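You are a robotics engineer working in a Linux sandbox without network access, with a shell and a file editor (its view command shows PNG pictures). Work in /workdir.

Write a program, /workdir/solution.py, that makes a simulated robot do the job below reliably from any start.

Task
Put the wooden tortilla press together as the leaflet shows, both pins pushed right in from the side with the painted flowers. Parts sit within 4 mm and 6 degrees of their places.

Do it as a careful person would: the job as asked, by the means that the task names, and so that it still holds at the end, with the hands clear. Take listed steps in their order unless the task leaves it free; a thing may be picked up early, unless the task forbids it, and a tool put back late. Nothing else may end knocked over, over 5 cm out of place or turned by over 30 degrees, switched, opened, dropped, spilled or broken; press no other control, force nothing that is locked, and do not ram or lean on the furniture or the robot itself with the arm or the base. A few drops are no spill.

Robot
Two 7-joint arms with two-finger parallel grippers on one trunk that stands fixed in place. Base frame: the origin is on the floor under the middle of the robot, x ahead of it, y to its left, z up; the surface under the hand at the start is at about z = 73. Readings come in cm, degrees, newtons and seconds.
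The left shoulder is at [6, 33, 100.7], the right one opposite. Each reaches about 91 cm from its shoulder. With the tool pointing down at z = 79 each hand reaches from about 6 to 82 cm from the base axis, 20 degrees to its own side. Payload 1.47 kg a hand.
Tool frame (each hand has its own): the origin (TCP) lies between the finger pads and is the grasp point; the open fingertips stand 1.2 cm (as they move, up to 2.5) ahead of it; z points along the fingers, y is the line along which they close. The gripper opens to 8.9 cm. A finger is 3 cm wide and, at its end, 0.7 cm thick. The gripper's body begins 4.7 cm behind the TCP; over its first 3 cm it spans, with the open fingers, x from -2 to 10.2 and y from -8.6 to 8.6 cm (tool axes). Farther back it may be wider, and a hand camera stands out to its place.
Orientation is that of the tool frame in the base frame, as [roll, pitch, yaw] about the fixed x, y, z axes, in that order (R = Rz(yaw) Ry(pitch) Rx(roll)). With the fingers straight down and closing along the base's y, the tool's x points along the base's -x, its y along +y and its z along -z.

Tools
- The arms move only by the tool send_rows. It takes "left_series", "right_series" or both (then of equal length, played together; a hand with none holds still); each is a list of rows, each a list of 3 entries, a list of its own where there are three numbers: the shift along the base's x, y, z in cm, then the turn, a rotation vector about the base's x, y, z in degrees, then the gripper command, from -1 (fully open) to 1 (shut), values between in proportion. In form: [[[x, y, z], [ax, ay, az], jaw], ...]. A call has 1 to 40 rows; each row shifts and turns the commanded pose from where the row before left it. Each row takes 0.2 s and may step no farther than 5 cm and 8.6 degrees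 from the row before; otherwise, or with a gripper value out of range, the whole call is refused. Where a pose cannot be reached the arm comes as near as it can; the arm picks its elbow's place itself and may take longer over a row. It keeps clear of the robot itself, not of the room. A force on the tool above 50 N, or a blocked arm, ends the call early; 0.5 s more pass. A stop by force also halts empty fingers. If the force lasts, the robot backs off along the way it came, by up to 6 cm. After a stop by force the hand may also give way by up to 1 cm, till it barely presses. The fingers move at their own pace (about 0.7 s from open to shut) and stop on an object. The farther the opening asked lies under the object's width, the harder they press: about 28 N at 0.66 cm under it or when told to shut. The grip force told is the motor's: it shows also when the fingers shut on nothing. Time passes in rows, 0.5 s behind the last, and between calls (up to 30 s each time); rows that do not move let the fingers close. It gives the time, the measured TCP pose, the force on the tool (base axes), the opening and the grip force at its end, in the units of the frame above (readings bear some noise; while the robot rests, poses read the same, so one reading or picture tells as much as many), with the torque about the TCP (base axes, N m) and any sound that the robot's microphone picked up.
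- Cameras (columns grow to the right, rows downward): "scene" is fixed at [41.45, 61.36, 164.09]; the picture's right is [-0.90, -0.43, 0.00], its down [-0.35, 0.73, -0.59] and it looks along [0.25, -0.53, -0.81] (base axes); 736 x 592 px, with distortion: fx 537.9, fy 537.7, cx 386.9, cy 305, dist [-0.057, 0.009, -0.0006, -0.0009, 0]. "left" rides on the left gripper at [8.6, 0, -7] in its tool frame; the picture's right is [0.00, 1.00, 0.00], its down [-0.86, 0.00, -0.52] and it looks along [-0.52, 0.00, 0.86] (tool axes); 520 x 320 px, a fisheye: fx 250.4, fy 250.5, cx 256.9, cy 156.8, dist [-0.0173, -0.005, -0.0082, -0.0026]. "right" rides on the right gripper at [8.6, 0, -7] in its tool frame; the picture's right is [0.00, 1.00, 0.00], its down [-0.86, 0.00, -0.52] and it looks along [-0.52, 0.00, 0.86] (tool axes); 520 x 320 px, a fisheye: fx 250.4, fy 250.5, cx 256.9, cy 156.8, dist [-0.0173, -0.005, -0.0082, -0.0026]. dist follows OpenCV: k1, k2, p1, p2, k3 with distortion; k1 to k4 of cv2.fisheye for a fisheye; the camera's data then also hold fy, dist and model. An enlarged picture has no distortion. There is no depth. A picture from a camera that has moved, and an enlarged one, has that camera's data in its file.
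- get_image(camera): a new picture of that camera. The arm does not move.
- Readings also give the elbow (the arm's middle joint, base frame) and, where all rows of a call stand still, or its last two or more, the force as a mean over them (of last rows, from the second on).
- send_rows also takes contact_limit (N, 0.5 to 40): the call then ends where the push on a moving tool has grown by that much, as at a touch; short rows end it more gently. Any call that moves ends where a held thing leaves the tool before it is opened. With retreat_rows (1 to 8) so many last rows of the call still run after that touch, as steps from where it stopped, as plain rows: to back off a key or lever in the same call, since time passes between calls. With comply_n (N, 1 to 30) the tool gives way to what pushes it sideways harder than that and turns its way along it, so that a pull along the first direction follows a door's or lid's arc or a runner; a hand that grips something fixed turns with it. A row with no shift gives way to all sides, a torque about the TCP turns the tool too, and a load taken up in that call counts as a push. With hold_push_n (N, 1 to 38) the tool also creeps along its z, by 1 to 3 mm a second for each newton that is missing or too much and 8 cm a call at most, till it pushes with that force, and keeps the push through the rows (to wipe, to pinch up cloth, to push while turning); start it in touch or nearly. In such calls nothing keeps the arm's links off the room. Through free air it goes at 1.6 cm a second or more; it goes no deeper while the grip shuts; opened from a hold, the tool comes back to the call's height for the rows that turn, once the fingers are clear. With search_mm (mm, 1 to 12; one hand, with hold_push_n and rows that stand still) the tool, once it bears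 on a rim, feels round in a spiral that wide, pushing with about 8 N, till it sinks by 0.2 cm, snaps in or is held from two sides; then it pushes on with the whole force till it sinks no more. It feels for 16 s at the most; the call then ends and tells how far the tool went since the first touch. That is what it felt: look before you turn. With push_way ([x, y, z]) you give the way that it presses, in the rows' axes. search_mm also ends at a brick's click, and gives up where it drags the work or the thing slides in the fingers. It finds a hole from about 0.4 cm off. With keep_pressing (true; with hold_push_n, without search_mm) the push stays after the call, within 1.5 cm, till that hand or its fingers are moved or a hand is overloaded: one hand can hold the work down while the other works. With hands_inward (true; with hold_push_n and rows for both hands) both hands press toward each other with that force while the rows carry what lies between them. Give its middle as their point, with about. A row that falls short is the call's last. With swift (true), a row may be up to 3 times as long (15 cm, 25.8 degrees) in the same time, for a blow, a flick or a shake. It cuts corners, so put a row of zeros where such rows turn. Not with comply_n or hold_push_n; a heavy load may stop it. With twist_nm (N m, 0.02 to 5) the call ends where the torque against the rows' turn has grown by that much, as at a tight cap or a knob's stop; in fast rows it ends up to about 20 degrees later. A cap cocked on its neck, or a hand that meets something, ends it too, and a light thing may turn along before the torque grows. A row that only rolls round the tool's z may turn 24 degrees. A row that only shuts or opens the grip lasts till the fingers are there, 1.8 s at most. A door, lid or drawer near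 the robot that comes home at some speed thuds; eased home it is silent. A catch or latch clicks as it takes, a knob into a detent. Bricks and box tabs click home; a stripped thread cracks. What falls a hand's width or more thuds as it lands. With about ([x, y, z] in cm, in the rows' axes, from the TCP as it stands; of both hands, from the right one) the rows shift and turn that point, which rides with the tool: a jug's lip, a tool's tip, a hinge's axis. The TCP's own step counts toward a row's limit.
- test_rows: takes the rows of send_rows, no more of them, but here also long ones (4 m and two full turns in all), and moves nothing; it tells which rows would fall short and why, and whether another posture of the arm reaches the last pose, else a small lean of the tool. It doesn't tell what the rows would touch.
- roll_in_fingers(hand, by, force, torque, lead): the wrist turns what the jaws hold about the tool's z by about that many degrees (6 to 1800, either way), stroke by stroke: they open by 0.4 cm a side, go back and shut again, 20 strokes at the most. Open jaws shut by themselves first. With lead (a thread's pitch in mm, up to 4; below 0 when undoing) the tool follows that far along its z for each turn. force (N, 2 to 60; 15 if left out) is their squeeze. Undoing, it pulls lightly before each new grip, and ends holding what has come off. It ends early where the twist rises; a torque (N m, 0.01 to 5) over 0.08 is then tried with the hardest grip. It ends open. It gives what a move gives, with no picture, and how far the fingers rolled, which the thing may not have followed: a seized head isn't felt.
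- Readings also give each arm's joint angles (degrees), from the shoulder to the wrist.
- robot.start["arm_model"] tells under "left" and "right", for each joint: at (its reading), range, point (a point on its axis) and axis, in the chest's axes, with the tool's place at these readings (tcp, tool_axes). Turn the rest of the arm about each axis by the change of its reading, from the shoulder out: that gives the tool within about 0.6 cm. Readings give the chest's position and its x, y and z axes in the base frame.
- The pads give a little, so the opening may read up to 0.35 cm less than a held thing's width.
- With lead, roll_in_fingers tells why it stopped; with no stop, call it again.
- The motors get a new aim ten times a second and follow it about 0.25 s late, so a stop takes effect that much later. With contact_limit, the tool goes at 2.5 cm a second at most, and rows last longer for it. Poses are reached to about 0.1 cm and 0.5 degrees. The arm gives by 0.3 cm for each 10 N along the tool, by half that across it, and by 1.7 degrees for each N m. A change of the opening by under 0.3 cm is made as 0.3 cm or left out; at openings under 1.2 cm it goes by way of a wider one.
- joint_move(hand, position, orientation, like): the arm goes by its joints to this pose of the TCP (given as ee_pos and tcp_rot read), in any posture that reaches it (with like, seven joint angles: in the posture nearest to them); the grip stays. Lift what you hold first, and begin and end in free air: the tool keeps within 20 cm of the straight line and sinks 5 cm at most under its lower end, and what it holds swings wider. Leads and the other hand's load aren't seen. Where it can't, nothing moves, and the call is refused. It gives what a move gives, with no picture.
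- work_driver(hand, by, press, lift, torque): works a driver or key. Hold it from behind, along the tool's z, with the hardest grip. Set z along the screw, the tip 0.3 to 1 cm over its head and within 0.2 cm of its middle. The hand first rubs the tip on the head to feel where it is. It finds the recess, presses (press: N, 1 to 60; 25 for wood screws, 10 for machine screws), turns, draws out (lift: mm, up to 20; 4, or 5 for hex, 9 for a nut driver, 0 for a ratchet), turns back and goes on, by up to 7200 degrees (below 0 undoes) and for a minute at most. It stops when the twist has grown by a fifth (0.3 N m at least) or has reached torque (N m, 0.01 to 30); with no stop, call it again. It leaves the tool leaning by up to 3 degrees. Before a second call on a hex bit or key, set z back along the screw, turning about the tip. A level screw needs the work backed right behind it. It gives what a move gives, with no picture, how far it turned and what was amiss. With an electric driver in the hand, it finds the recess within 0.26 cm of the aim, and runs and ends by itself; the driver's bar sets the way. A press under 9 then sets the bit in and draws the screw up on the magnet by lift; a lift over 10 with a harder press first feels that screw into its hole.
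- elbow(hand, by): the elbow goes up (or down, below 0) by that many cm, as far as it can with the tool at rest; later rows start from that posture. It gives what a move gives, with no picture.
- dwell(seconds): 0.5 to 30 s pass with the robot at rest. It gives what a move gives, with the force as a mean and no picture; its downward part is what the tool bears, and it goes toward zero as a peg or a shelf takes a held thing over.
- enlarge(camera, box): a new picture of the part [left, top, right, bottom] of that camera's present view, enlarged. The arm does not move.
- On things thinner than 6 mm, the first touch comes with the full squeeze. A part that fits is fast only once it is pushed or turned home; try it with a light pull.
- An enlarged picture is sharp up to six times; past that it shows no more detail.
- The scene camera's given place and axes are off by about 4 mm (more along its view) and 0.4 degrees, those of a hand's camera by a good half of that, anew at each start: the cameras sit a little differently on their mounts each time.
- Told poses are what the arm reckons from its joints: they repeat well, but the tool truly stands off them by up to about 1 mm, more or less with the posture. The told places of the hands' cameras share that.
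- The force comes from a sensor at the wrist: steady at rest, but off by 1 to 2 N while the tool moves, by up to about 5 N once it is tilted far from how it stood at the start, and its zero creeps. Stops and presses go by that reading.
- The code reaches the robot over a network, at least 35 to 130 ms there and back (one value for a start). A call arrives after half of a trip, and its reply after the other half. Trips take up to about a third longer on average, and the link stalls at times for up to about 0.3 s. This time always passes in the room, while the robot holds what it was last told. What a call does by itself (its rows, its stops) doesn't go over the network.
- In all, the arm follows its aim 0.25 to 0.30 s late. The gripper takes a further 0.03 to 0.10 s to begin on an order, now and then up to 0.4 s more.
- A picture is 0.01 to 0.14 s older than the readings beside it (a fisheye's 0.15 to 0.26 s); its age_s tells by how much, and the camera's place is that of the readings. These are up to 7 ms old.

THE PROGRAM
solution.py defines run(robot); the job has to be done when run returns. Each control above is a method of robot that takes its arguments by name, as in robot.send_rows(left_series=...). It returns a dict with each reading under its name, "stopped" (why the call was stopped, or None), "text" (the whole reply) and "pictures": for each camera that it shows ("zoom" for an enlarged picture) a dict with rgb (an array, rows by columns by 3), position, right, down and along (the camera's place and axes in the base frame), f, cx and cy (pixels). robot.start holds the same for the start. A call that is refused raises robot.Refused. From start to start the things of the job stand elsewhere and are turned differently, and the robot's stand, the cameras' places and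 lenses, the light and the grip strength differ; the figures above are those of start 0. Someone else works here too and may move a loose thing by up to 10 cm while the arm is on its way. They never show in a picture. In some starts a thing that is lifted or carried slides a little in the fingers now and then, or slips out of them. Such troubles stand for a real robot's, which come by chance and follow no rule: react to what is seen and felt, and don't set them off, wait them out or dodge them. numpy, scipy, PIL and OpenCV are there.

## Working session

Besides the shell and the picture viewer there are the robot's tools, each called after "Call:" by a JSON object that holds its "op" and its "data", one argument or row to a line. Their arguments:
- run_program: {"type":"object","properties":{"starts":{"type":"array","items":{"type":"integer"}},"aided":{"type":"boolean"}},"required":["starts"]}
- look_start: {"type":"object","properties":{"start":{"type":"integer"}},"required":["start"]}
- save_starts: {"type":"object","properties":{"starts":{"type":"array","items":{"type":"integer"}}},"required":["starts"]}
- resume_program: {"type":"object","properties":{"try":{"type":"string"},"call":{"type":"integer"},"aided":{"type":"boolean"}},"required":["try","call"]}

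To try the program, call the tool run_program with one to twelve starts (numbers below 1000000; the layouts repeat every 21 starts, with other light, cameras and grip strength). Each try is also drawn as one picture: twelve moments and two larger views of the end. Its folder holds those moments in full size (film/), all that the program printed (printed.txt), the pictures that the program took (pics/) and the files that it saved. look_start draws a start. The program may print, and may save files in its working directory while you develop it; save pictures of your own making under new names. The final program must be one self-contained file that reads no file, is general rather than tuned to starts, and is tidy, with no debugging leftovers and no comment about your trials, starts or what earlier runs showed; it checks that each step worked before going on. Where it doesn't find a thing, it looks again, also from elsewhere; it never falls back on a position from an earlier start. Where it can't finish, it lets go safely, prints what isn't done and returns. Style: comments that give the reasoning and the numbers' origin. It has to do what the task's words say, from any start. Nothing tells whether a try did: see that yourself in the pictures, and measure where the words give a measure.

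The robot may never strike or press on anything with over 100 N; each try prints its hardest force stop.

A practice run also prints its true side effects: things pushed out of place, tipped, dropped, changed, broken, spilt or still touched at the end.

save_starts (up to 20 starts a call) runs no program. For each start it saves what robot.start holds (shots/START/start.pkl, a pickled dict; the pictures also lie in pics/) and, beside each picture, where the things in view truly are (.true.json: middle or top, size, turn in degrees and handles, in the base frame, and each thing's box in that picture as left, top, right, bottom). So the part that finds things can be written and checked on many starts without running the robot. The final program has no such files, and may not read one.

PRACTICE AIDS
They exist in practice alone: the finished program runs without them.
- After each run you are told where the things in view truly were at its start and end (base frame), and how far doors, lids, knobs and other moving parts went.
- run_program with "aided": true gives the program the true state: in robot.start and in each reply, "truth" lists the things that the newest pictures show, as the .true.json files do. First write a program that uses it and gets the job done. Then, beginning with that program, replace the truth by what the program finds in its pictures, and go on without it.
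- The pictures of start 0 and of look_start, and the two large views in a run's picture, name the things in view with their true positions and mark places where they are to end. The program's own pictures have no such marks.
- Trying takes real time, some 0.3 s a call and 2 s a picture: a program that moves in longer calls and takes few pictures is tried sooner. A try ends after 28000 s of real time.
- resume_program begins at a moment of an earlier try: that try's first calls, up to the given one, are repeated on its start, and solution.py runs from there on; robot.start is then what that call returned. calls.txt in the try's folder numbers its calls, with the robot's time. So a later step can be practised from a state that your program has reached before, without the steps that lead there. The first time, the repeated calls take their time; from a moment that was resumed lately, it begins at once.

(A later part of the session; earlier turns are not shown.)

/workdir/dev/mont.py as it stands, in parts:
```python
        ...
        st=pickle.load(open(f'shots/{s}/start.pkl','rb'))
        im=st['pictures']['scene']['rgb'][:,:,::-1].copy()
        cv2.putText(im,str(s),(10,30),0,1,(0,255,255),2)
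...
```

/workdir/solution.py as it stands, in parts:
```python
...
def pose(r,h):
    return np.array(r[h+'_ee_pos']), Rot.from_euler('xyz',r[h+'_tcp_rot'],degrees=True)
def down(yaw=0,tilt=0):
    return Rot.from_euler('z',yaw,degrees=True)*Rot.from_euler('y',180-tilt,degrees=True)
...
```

View /workdir/dev/g.png

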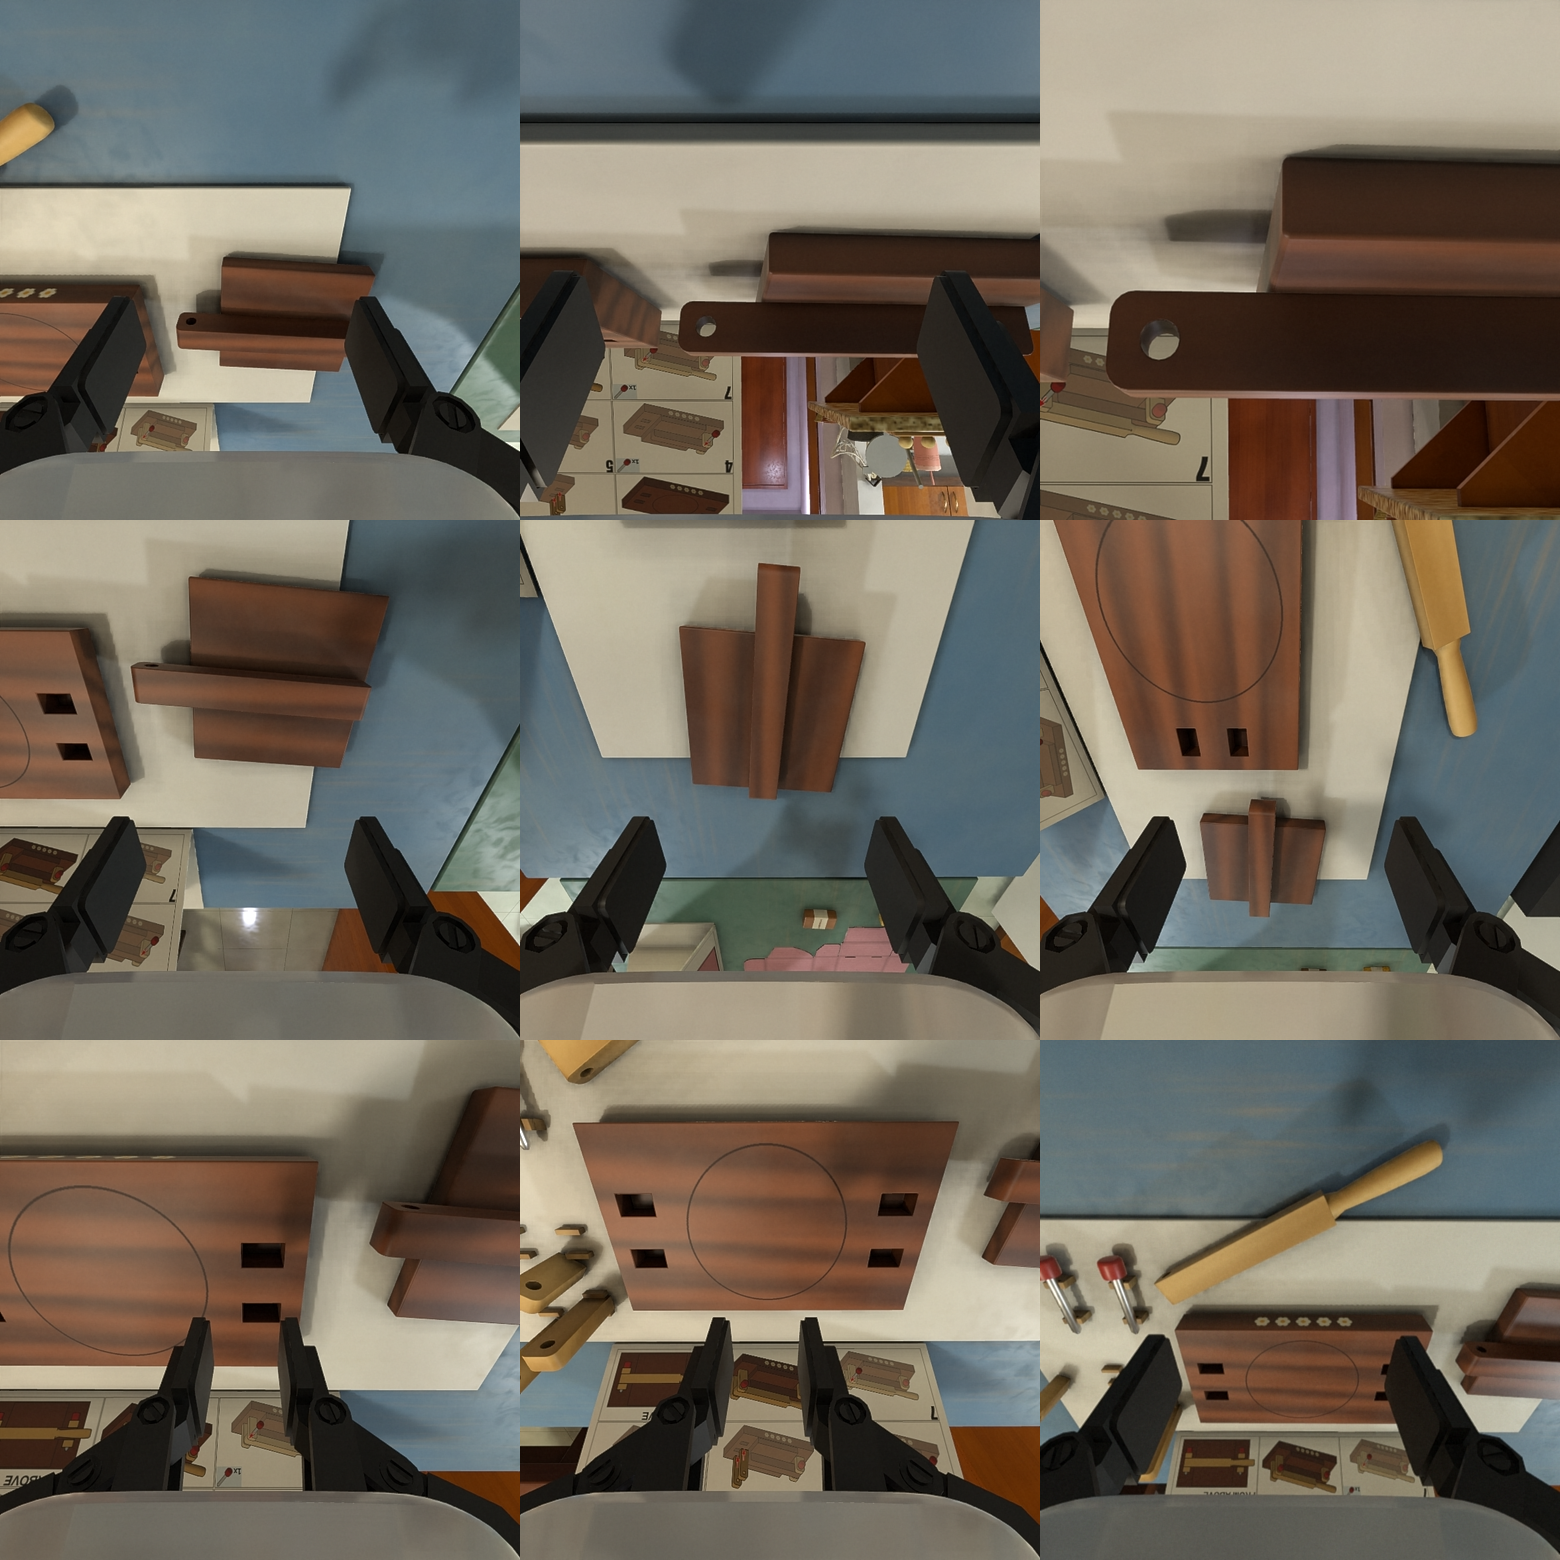

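View /workdir/dev/g2.png

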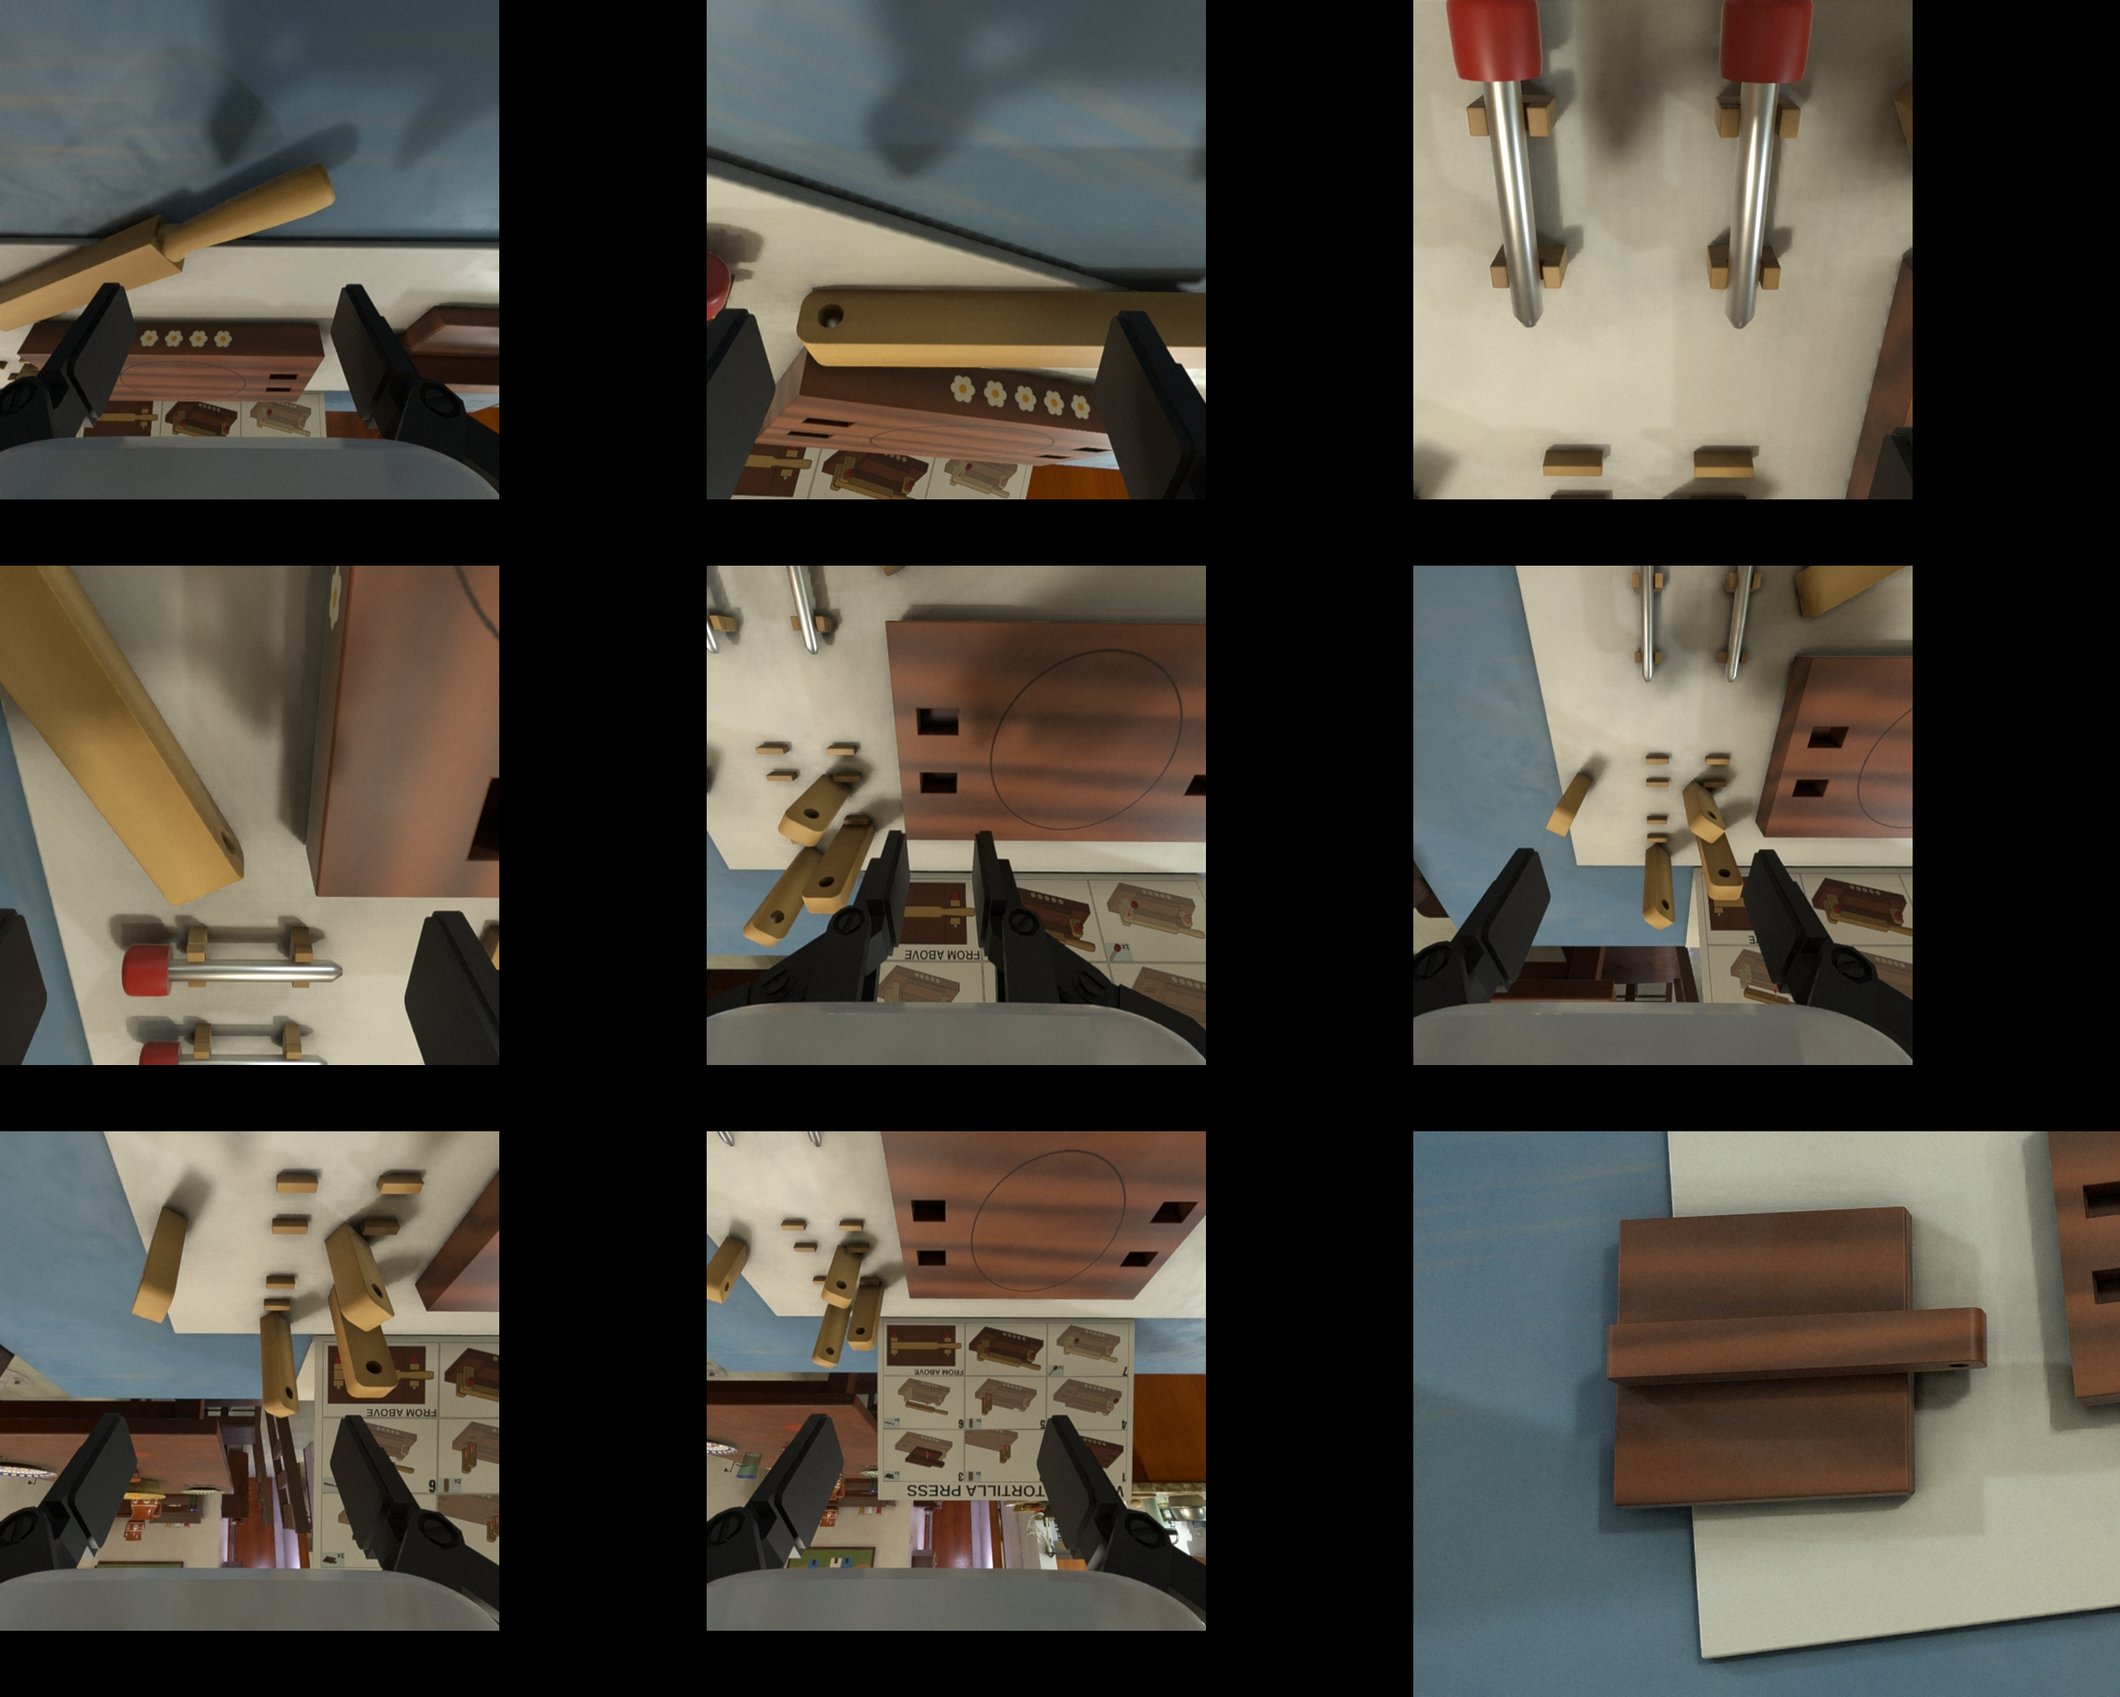

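```bash
cd /workdir
mkdir -p dev/src; cat > dev/src/10_geom.py <<'EOF'
import numpy as np
import cv2
from scipy.spatial import ConvexHull
from scipy.spatial.transform import Rotation

# --------------------------------------------------------------------------
# Poses: 4 x 4 matrices, cm and degrees
# --------------------------------------------------------------------------

X, Y, Z = np.eye(3)


def pose(at=(0, 0, 0), turn=(0, 0, 0)):
    """A pose from a position and a rotation vector or matrix."""
    T = np.eye(4)
    turn = np.asarray(turn, float)
    T[:3, :3] = turn if turn.ndim == 2 else cv2.Rodrigues(np.radians(turn))[0]
    T[:3, 3] = at
    return T


def turned(axis, angle):
    return pose(turn=np.asarray(axis) * angle)


def shifted(T, by):
    return pose(by) @ T


def inv(T):
    return pose(-T[:3, :3].T @ T[:3, 3], T[:3, :3].T)


def apply(T, points):
    return np.asarray(points) @ T[:3, :3].T + T[:3, 3]


def rotvec(T):
    return Rotation.from_matrix(T[:3, :3]).as_rotvec(degrees=True)


def unit(v):
    v = np.asarray(v, float)
    return v / np.maximum(np.linalg.norm(v, axis=-1, keepdims=True), 1e-9)


def heading(v):
    return np.degrees(np.arctan2(v[1], v[0]))


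def wrap(angle):
    return (angle + 180) % 360 - 180


def angle_between(a, b):
    return np.degrees(np.arccos(np.clip(unit(a) @ unit(b), -1, 1)))


def gap(A, B, point=(0, 0, 0)):
    """How far two poses of one thing differ: (cm at its point, degrees)."""
    return np.linalg.norm(apply(A, point) - apply(B, point)), np.linalg.norm(rotvec(inv(A) @ B))


# --------------------------------------------------------------------------
# Shapes: convex pieces (what hides and what collides) and edges (what is seen)
# --------------------------------------------------------------------------

class Shape:
    """Each edge is kept with the normals of its two faces; from these a view
    tells whether it is an outline, a visible crease, or not to be seen."""

    def __init__(self):
        self.pieces, self.lines, self.corners = [], [], np.zeros((0, 3))

    def solid(self, points):
        points = np.asarray(points, float)
        planes = np.unique(ConvexHull(points).equations.round(5), axis=0)
        middle = (points.min(0) + points.max(0)) / 2
        self.pieces.append((planes, middle, np.linalg.norm(points - middle, axis=1).max()))
        self.corners = np.vstack([self.corners, points])
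        return self

    def prism(self, profile, y0, y1, frame=np.eye(4), seen=True):
        """A convex (x, z) profile, listed anticlockwise, drawn out along y."""
        a = np.array([[x, y0, z] for x, z in profile], float)
        b = a + [0, y1 - y0, 0]
        side = unit(np.cross(Y, np.roll(a, -1, 0) - a))
        for i in range(len(a) * seen):
            for p, q, m, n in ((a[i - 1], a[i], side[i - 1], -Y), (b[i - 1], b[i], side[i - 1], Y),
                               (a[i], b[i], side[i - 1], side[i])):
                self.line(p, q, m, n, frame)
        return self.solid(apply(frame, np.vstack([a, b])))

    def box(self, xs, ys, zs, frame=np.eye(4), seen=True):
        return self.prism(rounded(xs, zs), *ys, frame, seen)

    def lathe(self, profile, frame=np.eye(4), sides=32):
        """A (y, radius) profile turned about y."""
        angles = np.arange(sides) * 2 * np.pi / sides
        spokes = np.c_[np.cos(angles), 0 * angles, np.sin(angles)]
        rings = [y * Y + r * spokes for y, r in profile]
        faces = [np.tile(-Y, (sides, 1))]
        for a, b in zip(rings, rings[1:]):
            faces.append(unit(np.cross(b - a, np.roll(a + b, -1, 0) - a - b)))
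        faces.append(np.tile(Y, (sides, 1)))
        for k, ring in enumerate(rings):
            for i in range(sides):
                self.line(ring[i - 1], ring[i], faces[k][i - 1], faces[k + 1][i - 1], frame)
                if k:
                    self.line(rings[k - 1][i], ring[i], faces[k][i - 1], faces[k][i], frame)
        return self.solid(apply(frame, np.vstack([ring[::4] for ring in rings])))

    def rim(self, points, normal):
        """The rim of a hole in a face; it shows as long as the face does."""
        for p, q in zip(points, np.roll(points, -1, 0)):
            self.line(p, q, normal, 0 * normal)
        return self

    def bore(self, radius, half_length):
        """The rims of a hole along y through the origin."""
        angles = np.arange(20) * np.pi / 10
        for side in (-1, 1):
            self.rim(np.c_[radius * np.cos(angles), 0 * angles + side * half_length,
                           radius * np.sin(angles)], side * Y)
        return self

    def line(self, p, q, m, n, frame=np.eye(4)):
        self.lines.append([apply(frame, p), apply(frame, q), frame[:3, :3] @ m, frame[:3, :3] @ n])

    def done(self, spacing=0.25):
        """Spreads sample points along the edges."""
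        self.middle = (self.corners.min(0) + self.corners.max(0)) / 2
        self.radius = np.linalg.norm(self.corners - self.middle, axis=1).max()
        lines = np.array(self.lines).reshape(-1, 4, 3)
        length = np.linalg.norm(lines[:, 1] - lines[:, 0], axis=1)
        count = np.ceil(length / spacing).astype(int)
        self.index = np.repeat(np.arange(len(lines)), count)
        self.share = np.concatenate([(np.arange(n) + 0.5) / n for n in count] + [[]])
        p, q, self.face_a, self.face_b = lines[self.index].transpose(1, 0, 2)
        self.points = p + (q - p) * self.share[:, None]
        self.tangent = unit(q - p)
        self.step = (length / np.maximum(count, 1))[self.index]
        return self

    def hides(self, eye, points, margin=0.0):
        """Which sight lines from the eye to the points run through the shape."""
        hidden = np.zeros(len(points), bool)
        sight = points - eye
        far = np.maximum((sight ** 2).sum(1), 1e-9)
        for planes, middle, radius in self.pieces:
            along = np.clip(sight @ (middle - eye) / far, 0, 1)
            near = np.flatnonzero(((eye + sight * along[:, None] - middle) ** 2).sum(1)
                                  < (radius + 2 * abs(margin)) ** 2)
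            if len(near):
                height = planes[:, :3] @ eye + planes[:, 3] - margin
                rate = sight[near] @ planes[:, :3].T
                rate[np.abs(rate) < 1e-9] = 1e-9
                cut = -height / rate
                enters = np.where(rate < 0, cut, 0).max(1).clip(0, None)
                leaves = np.where(rate > 0, cut, 1).min(1).clip(None, 1)
                hidden[near] |= enters < leaves
        return hidden

    def clearance(self, points, enough=3.0):
        """The least distance of the points from the shape, never overstated."""
        least = enough
        for planes, middle, radius in self.pieces:
            near = points[((points - middle) ** 2).sum(1) < (radius + enough) ** 2]
            if len(near):
                least = min(least, (near @ planes[:, :3].T + planes[:, 3]).max(1).min())
        return least


def rounded(xs, zs, radii=(0, 0, 0, 0)):
    """A rectangle's profile; the corners' radii run anticlockwise from low x, low z."""
    profile = []
    for k, (i, j) in enumerate(((0, 0), (1, 0), (1, 1), (0, 1))):
        r = radii[k]
        x, z = xs[i] + r * (1 - 2 * i), zs[j] + r * (1 - 2 * j)
        for a in np.radians(180 + 90 * k + np.linspace(0, 90, 6 if r else 1)):
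            profile.append((x + r * np.cos(a), z + r * np.sin(a)))
    return profile
EOF
cat > dev/meas.py <<'EOF'
# measure the parts' dimensions by a bundle adjustment over close-up pictures
import pickle, sys, json
exec(open('/workdir/dev/src/10_geom.py').read())
from scipy.ndimage import map_coordinates
P=dict(bl=14.5,bw=8.6,bh=3.4,mx=11.3,my=2.5,ml=1.6,mw=1.0,
 pw=1.5,pt=0.9,ptop=1.5,pr=0.8,ph=0.55,sl=7.5,tl=10.2,
 s0=3.1,s1=19.5,sw=8.2,sz0=-3.4,sz1=-1.4,b0=-1.5,b1=19.5,bwid=1.5,bz1=1.4,br=0.7,bhole=0.55,
 l0=-18.,l1=1.5,lw=1.5,lz0=-1.3,lz1=1.3,lr=0.7,lhole=0.55,lend=28.2,hz=0.0,r0=1.2,r1=0.95,r2=1.15,r3=1.3,r4=1.25,r5=0.8,
 hl=2.2,hr=1.15,hr0=0.8,hr1=1.08,sr=0.45,tip=7.6,cone=0.6,tr=0.15, dl=37.,dw=18., dh=0.9)
def shapes(P):
    g=type('g',(),P); S={}
    s=Shape().box((-g.bl,g.bl),(-g.bw,g.bw),(-g.bh,0))
    for i in (-1,1):
        for j in (-1,1):
            s.rim(np.array([[i*g.mx+a*g.ml,j*g.my+b*g.mw,0] for a,b in ((-1,-1),(1,-1),(1,1),(-1,1))]),Z)
    S['base']=s
    for n,L in (('short',g.sl),('tall',g.tl)):
        S[n]=Shape().prism(rounded((-g.pw,g.pw),(g.ptop-L,g.ptop),(0,0,g.pr,g.pr)),-g.pt,g.pt).bore(g.ph,g.pt)
    S['plate']=Shape().box((g.s0,g.s1),(-g.sw,g.sw),(g.sz0,g.sz1)).prism(rounded((g.b0,g.b1),(g.sz1,g.bz1),(g.br,0,g.br,g.br)),-g.bwid,g.bwid).bore(g.bhole,g.bwid)
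    h0=-g.l0; hl=g.lend-h0
    S['lever']=Shape().prism(rounded((g.l0,g.l1),(g.lz0,g.lz1),(0,g.lr,g.lr,0)),-g.lw,g.lw).bore(g.lhole,g.lw).lathe([(h0,g.r0),(h0+1.3,g.r1),(h0+4,g.r2),(h0+7.5,g.r3),(g.lend-0.6,g.r4),(g.lend,g.r5)],pose((0,0,g.hz),Z*90))
    S['pin']=Shape().lathe([(-g.hl,g.hr0),(-g.hl+0.3,g.hr),(-0.7,g.hr),(0,g.hr1)]).lathe([(0,g.sr),(g.tip-g.cone,g.sr),(g.tip,g.tr)])
    S['board']=Shape().box((-g.dl,g.dl),(-g.dw,g.dw),(-g.dh,0))
    return S
def tool(r,h): return pose(r[h+'_ee_pos'],Rotation.from_euler('xyz',r[h+'_tcp_rot'],degrees=True).as_matrix())
log=pickle.load(open('/workdir/runs/004_start19/meas19.pkl','rb'))
views=[]
for h,q in log:
    if 'zoom' not in q['pictures']: continue
    p=q['pictures']['zoom']; T=pose(p['position'],Rotation.from_matrix(np.c_[p['right'],p['down'],p['along']]).as_matrix())
    views.append(dict(h=h,T=T,f=p['f'],c=np.array([p['cx'],p['cy']]),rgb=p['rgb'],img=cv2.GaussianBlur(p['rgb'].astype(np.float32),(0,0),0.8)))
def P0(c,yaw,off): return pose(c,Z*yaw)@pose(off)
objs=[('base',P0((65.7,-.2,77.3),-90,(0,0,0))),('board',P0((63.7,-.2,73.9),-90,(0,0,0))),
 ('short',P0((70.4,-21.9,79.9),-125,(0,0,0))),('short',P0((69.6,-34.9,79.9),149,(0,0,0))),('tall',P0((79.3,-26.2,82.6),-138,(0,0,0))),('tall',P0((75.2,-20.2,82.6),-90,(0,0,0))),
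 ('plate',P0((61.9,29.4,77.3),86,(-9,0,0))),('lever',P0((46.3,-2.4,75.2),-62,(13.35,0,0))),('pin',P0((59.1-5,-20.3,75.6),-90,(0,-2.7,0))),('pin',P0((54.1,-27.3,75.6),-90,(0,-2.7,0)))]
names=list(P); hs=['left','right','scene']
nO,nV=len(objs),len(views)
x=np.zeros(len(names)+6*(nO+nV+3))
sig=np.r_[[0.002 if n in('bl','bw','dl','dw') else 0.3 for n in names],np.tile([.3,.3,.3,.01,.01,2],nO),np.tile([.05]*3+[.05]*3,nV),[.25]*6,[.25]*6,[.5]*6]
sig[len(names):len(names)+6]=[.03,.03,.03,.01,.01,.05]
for n in ('sl','tl'): sig[names.index(n)]=0.3
def D(v): return pose(v[:3],v[3:])
def state(x):
    p={n:P[n]+x[i] for i,n in enumerate(names)}; y=x[len(names):].reshape(-1,6)
    return p,[o[1]@D(y[i]) for i,o in enumerate(objs)],[v['T']@D(y[nO+nV+hs.index(v['h'])])@D(y[nO+k]*(v['h']!='scene')) for k,v in enumerate(views)]
def proj(v,C,pts):
    q=apply(inv(C),pts); return q[:,:2]/q[:,2:]*v['f']+v['c']
def measure(x,rng):
    p,Ts,Cs=state(x); S={k:s.done(0.15) for k,s in shapes(p).items()}; M=[]
    for k,(v,C) in enumerate(zip(views,Cs)):
        for i,((n,_),T) in enumerate(zip(objs,Ts)):
            s=S[n]; eye=apply(inv(T),C[:3,3]); d=unit(eye-s.points); a=(s.face_a*d).sum(1); b=(s.face_b*d).sum(1)
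            rim=~s.face_b.any(1); sharp=(s.face_a*s.face_b).sum(1)<.7
            ok=np.where(rim,a>.25,(a*b<0)|(sharp&(a>0.1)&(b>0.1)))
            if n=='board': ok&=s.points[:,2]>-.01
            idx=np.flatnonzero(ok); w=apply(T,s.points[idx]); z=apply(inv(C),w)[:,2]; idx=idx[z>3]; w=w[z>3]
            u=proj(v,C,w); H,W=v['img'].shape[:2]; ok=(u>8).all(1)&(u[:,0]<W-8)&(u[:,1]<H-8)
            for (m,_),U in zip(objs,Ts): ok&=~S[m].hides(apply(inv(U),C[:3,3]),apply(inv(U),w),-0.03)
            idx,w,u=idx[ok],w[ok],u[ok]
            if not len(idx): continue
            t=unit(proj(v,C,w+0.01*s.tangent[idx]@T[:3,:3].T)-u); nn=np.c_[-t[:,1],t[:,0]]
            R=int(max(3,rng*v['f']/np.linalg.norm(w-C[:3,3],axis=1).mean())); o=np.arange(-R-1,R+1.1,0.5)
            pr=sum(cv2.remap(v['img'],*[(u[:,None,c]+nn[:,None,c]*o+t[:,None,c]*e).astype(np.float32) for c in (0,1)],cv2.INTER_CUBIC) for e in(-1.5,0,1.5))/3
            g=np.linalg.norm(pr[:,2:]-pr[:,:-2],axis=2); o=o[1:-1]
            j=(g*np.exp(-.5*(o/R*1.3)**2))[:,1:-1].argmax(1)+1; r=np.arange(len(j))
            for _ in range(3): j=np.clip(j+(g[r,j+1]>g[r,j])-1*(g[r,j-1]>g[r,j]),1,len(o)-2)
            den=g[r,j-1]-2*g[r,j]+g[r,j+1]; off=o[j]+0.25*(g[r,j-1]-g[r,j+1])/np.minimum(den,-1e-6)
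            dark=(pr.max(2)<32)&(pr[...,0]<pr[...,2]*1.25)
            ok=(g[r,j]>3)&(np.abs(off)<R)&((dark.sum(1)<3)|(n=='base'))
            M.append((k,i,s.index[idx][ok],s.share[idx][ok],nn[ok],(u+nn*off[:,None])[ok]))
    return M
def resid(x,M,L=None):
    p,Ts,Cs=state(x)
    L=L or {k:np.array(s.lines) for k,s in shapes(p).items()}
    out=[]
    for k,i,idx,sh,nn,e in M:
        l=L[objs[i][0]][idx]; out.append(((proj(views[k],Cs[k],apply(Ts[i],l[:,0]+(l[:,1]-l[:,0])*sh[:,None]))-e)*nn).sum(1))
    return np.concatenate(out),L
for it,rng in enumerate([.6,.5,.4,.3,.2,.15,.1,.1]):
    M=measure(x,rng); r,L=resid(x,M); J=np.zeros((len(r),len(x)),np.float32)
    for i in range(len(x)):
        y=x.copy(); y[i]+=1e-3; J[:,i]=(resid(y,M,L if i>=len(names) else None)[0]-r)/1e-3
    dx=np.zeros(len(x))
    for _ in range(8):
        e=r+J@dx; sc=max(.5,rng*5); w=1/(1+(e/sc)**2)**2/sc**2/5
        Hh=(J.T*w)@J+np.diag(sig**-2.); dx=-np.linalg.solve(Hh,(J.T*w)@r+x/sig**2)
    x+=dx; print(it,len(r),np.median(abs(r)),np.median(abs(e)),flush=True)
p,Ts,Cs=state(x); sd=np.sqrt(np.diag(np.linalg.inv(Hh)))
print('  '.join(f'{n}={p[n]:.3f}({sd[i]*1000:.0f})' for i,n in enumerate(names)))
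for o,T in zip(objs,Ts): print(o[0],T[:3,3].round(2),rotvec(T).round(1))
print(x[len(names):].reshape(-1,6)[nO:].round(2))
M=measure(x,.1); ims=[v['rgb'][:,:,::-1].copy() for v in views]; r,L=resid(x,M)
ims=[cv2.resize(i,None,fx=2,fy=2,interpolation=cv2.INTER_CUBIC) for i in ims]
for k,i,idx,sh,nn,e in M:
    l=L[objs[i][0]][idx]; u=proj(views[k],Cs[k],apply(Ts[i],l[:,0]+(l[:,1]-l[:,0])*sh[:,None]))
    for a,b in zip(u,e): ims[k][int(a[1]*2+1),int(a[0]*2+1)]=(0,255,0) if np.linalg.norm(a-b)<.7 else (255,0,255)
for k,i in enumerate(ims): cv2.imwrite(f'/workdir/dev/tmp/meas{k}.png',i)
EOF
mkdir -p dev/tmp; time python3 dev/meas.py
```

```text
0 28487 2.474109446629892 0.6001531329984893
1 29969 0.5735537037253357 0.2902055299970653
2 31164 0.28962723165752413 0.2558138522863034
3 30440 0.24638375639916144 0.2129981139359654
4 29846 0.20197781175374674 0.18243286610050274
5 29794 0.17912683635950116 0.16718632944306192
6 29658 0.16469567269086857 0.15332231449990968
7 29626 0.15270121395586406 0.15150391960228465
bl=14.501(2)  bw=8.597(2)  bh=3.140(8)  mx=11.320(5)  my=2.500(4)  ml=1.540(5)  mw=0.959(4)  pw=1.475(3)  pt=0.879(3)  ptop=1.585(11)  pr=0.655(22)  ph=0.530(6)  sl=7.283(25)  tl=10.013(24)  s0=3.126(9)  s1=19.388(15)  sw=8.155(5)  sz0=-3.349(11)  sz1=-1.396(9)  b0=-1.493(11)  b1=19.160(20)  bwid=1.483(3)  bz1=1.400(9)  br=0.685(23)  bhole=0.559(6)  l0=-18.301(16)  l1=1.375(14)  lw=1.492(3)  lz0=-1.294(13)  lz1=1.278(12)  lr=0.696(29)  lhole=0.564(7)  lend=28.231(21)  hz=-0.014(18)  r0=1.236(18)  r1=0.959(144)  r2=1.119(19)  r3=1.238(11)  r4=1.203(14)  r5=0.998(20)  hl=2.299(15)  hr=1.137(8)  hr0=1.139(16)  hr1=1.352(13)  sr=0.256(3)  tip=7.327(17)  cone=0.272(15)  tr=-0.033(43)  dl=37.001(2)  dw=17.998(2)  dh=0.900(300)
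base [65.71 -0.2  77.28] [ -0.    0.  -90.1]
board [63.73 -0.19 73.85] [  0.   -0.  -90.1]
short [ 70.41 -21.94  79.82] [  -0.    -0.  -125.3]
short [ 69.59 -34.94  79.85] [ -0.   -0.  149.2]
tall [ 79.31 -26.25  82.53] [   0.    -0.  -138.4]
tall [ 75.22 -20.25  82.53] [  0.   -0.  -90.1]
plate [61.27 20.49 77.31] [ 0.   0.  85.6]
lever [ 52.55 -14.29  75.21] [ -0.    0.  -62.2]
pin [ 51.67 -20.17  75.83] [  0.   -0.  -90.3]
pin [ 51.68 -27.18  75.78] [ -0.    0.  -89.9]
[[ 0.01 -0.01 -0.    0.02  0.02  0.02]
 [ 0.01  0.03  0.01  0.03  0.   -0.02]
 [ 0.    0.01  0.    0.02 -0.   -0.01]
 [-0.03 -0.05 -0.   -0.07 -0.03 -0.02]
 [ 0.07  0.05  0.02 -0.01  0.03  0.01]
 [ 0.09  0.08 -0.    0.07  0.02  0.02]
 [-0.06 -0.05 -0.01 -0.04 -0.03 -0.01]
 [-0.07 -0.07 -0.02 -0.04 -0.02  0.01]
 [ 0.03  0.02  0.01 -0.05  0.   -0.03]
 [ 0.05 -0.   -0.02  0.05  0.02 -0.01]
 [-0.06  0.    0.06  0.08 -0.02 -0.05]
 [-0.03 -0.03  0.03  0.02 -0.04  0.02]
 [ 0.12 -0.04 -0.1   0.01 -0.02  0.03]
 [-0.04  0.04 -0.    0.    0.02  0.01]
 [-0.04  0.03 -0.   -0.03  0.04  0.04]
 [-0.05 -0.01  0.05 -0.03 -0.02  0.01]
 [ 0.03  0.   -0.02 -0.06  0.02 -0.03]
 [ 0.    0.    0.    0.    0.    0.  ]
 [ 0.    0.    0.    0.    0.    0.  ]
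 [ 0.    0.    0.    0.    0.    0.  ]
 [ 0.    0.    0.    0.    0.    0.  ]
 [ 0.    0.    0.    0.    0.    0.  ]
 [ 0.    0.    0.    0.    0.    0.  ]
 [ 0.43  0.04 -0.39 -0.2  -0.15 -0.  ]
 [ 0.39  0.23  0.07 -0.13 -0.03 -0.31]
 [-0.33  0.39  0.97  0.34  0.33  0.08]]
real	0m28.480s
user	0m32.470s
sys	0m1.574s
```

```bash
cd /workdir; python3 - <<'EOF'
import cv2,sys
sys.path.insert(0,'dev'); from grid import grid
a=cv2.imread('dev/tmp/meas11.png')[0:720,0:900]; b=cv2.imread('dev/tmp/meas12.png')[680:1040,150:850]
c=cv2.imread('dev/tmp/meas9.png')[250:610,200:900]; d=cv2.imread('dev/tmp/meas15.png')[100:700,200:900]
import numpy as np
g=np.zeros((1000,1600,3),np.uint8); g[:720,:900]=a; g[:360,900:]=b; g[360:720,900:]=c
g[720:1000,:900]=cv2.imread('dev/tmp/meas2.png')[560:840,100:1000]; g[720:1000,900:]=cv2.imread('dev/tmp/meas10.png')[540:820,120:820]
cv2.imwrite('dev/g.png',g)
EOF
```

```text
(no output)
```

View /workdir/dev/g.png

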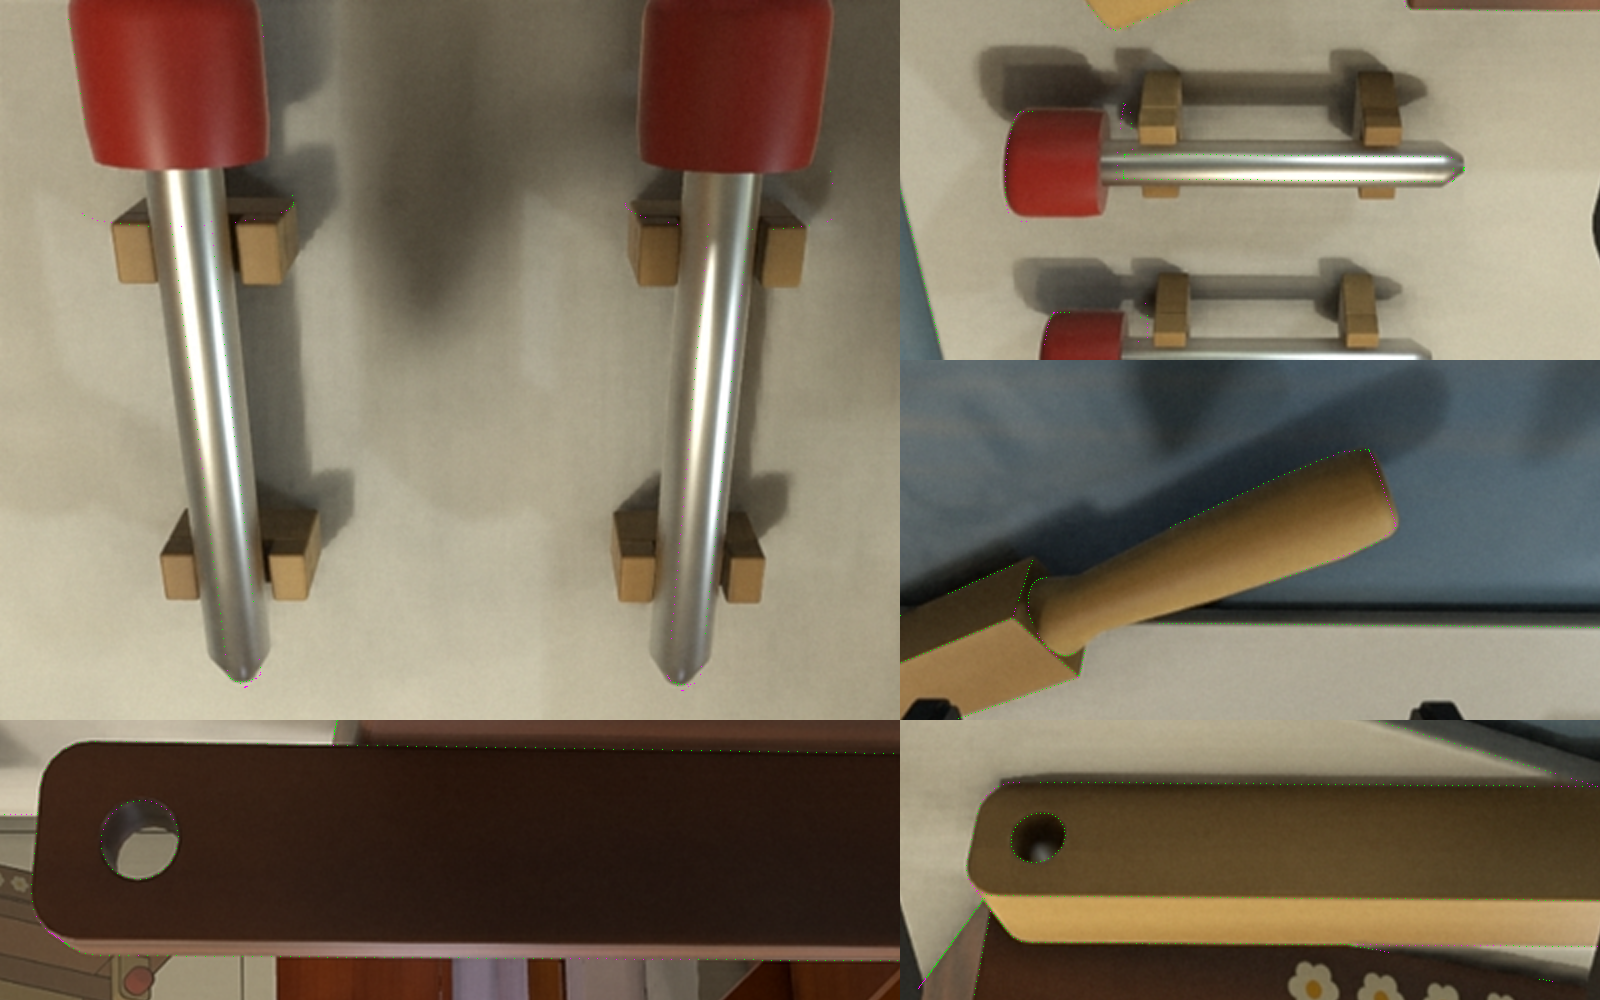

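```bash
cd /workdir; sed -i 's/hl=2.2,hr=1.15,hr0=0.8,hr1=1.08,sr=0.45,tip=7.6,cone=0.6,tr=0.15/hl=1.9,hr=1.15,hr0=0.85,hr1=1.03,sr=0.48,tip=7.9,cone=0.5,tr=0.17/; s/(0,-2.7,0)/(0,-3.0,0)/g' dev/meas.py
sed -i "s/for n in ('sl','tl'): sig\[names.index(n)\]=0.3/sig[names.index('sr')]=0.002/; s/R=int(max(3,rng\*/R=int(max(3,(min(rng,.12) if n=='pin' else rng)*/; s/^print(x\[len(names):\].*//" dev/meas.py; python3 dev/meas.py | tail -12; python3 - <<'EOF'
import cv2,sys
import numpy as np
g=np.zeros((720,1400,3),np.uint8); g[:720,:700]=cv2.imread('/workdir/dev/tmp/meas11.png')[0:720,100:800]; g[:360,700:]=cv2.resize(cv2.imread('/workdir/dev/tmp/meas12.png')[720:980,230:735],(700,360))
g[360:,700:]=cv2.imread('/workdir/dev/tmp/meas15.png')[120:480,200:900]
cv2.imwrite('/workdir/dev/g.png',g)
EOF
```

```text
7 29545 0.15727473795415914 0.15688111847352915
bl=14.501(2)  bw=8.596(2)  bh=3.417(10)  mx=11.322(5)  my=2.505(4)  ml=1.542(5)  mw=0.964(4)  pw=1.474(3)  pt=0.878(3)  ptop=1.584(11)  pr=0.656(22)  ph=0.529(6)  sl=7.276(25)  tl=10.003(25)  s0=3.126(9)  s1=19.382(14)  sw=8.154(5)  sz0=-3.347(11)  sz1=-1.395(9)  b0=-1.493(11)  b1=19.207(20)  bwid=1.485(3)  bz1=1.399(10)  br=0.685(23)  bhole=0.558(6)  l0=-18.301(17)  l1=1.382(15)  lw=1.491(3)  lz0=-1.293(13)  lz1=1.278(12)  lr=0.727(32)  lhole=0.563(7)  lend=28.249(19)  hz=-0.011(18)  r0=1.235(18)  r1=0.959(143)  r2=1.119(19)  r3=1.238(10)  r4=1.202(14)  r5=0.984(19)  hl=1.901(17)  hr=1.085(14)  hr0=0.952(15)  hr1=1.023(18)  sr=0.479(2)  tip=7.741(19)  cone=0.425(31)  tr=0.110(34)  dl=37.001(2)  dw=17.998(2)  dh=0.900(300)
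base [65.72 -0.2  77.28] [  0.    0.  -90.1]
board [63.72 -0.18 73.85] [  0.   -0.  -90.1]
short [ 70.4  -21.94  79.83] [  -0.    -0.  -125.3]
short [ 69.58 -34.93  79.85] [ -0.   -0.  149.2]
tall [ 79.3  -26.25  82.54] [  -0.    -0.  -138.4]
tall [ 75.21 -20.25  82.53] [  0.   -0.  -90.2]
plate [61.26 20.49 77.31] [ 0.   0.  85.6]
lever [ 52.54 -14.31  75.21] [ -0.    0.  -62.2]
pin [ 51.23 -20.17  76.05] [ -0.    0.  -91.3]
pin [ 51.25 -27.11  75.67] [ -0.    0.  -91.4]
```

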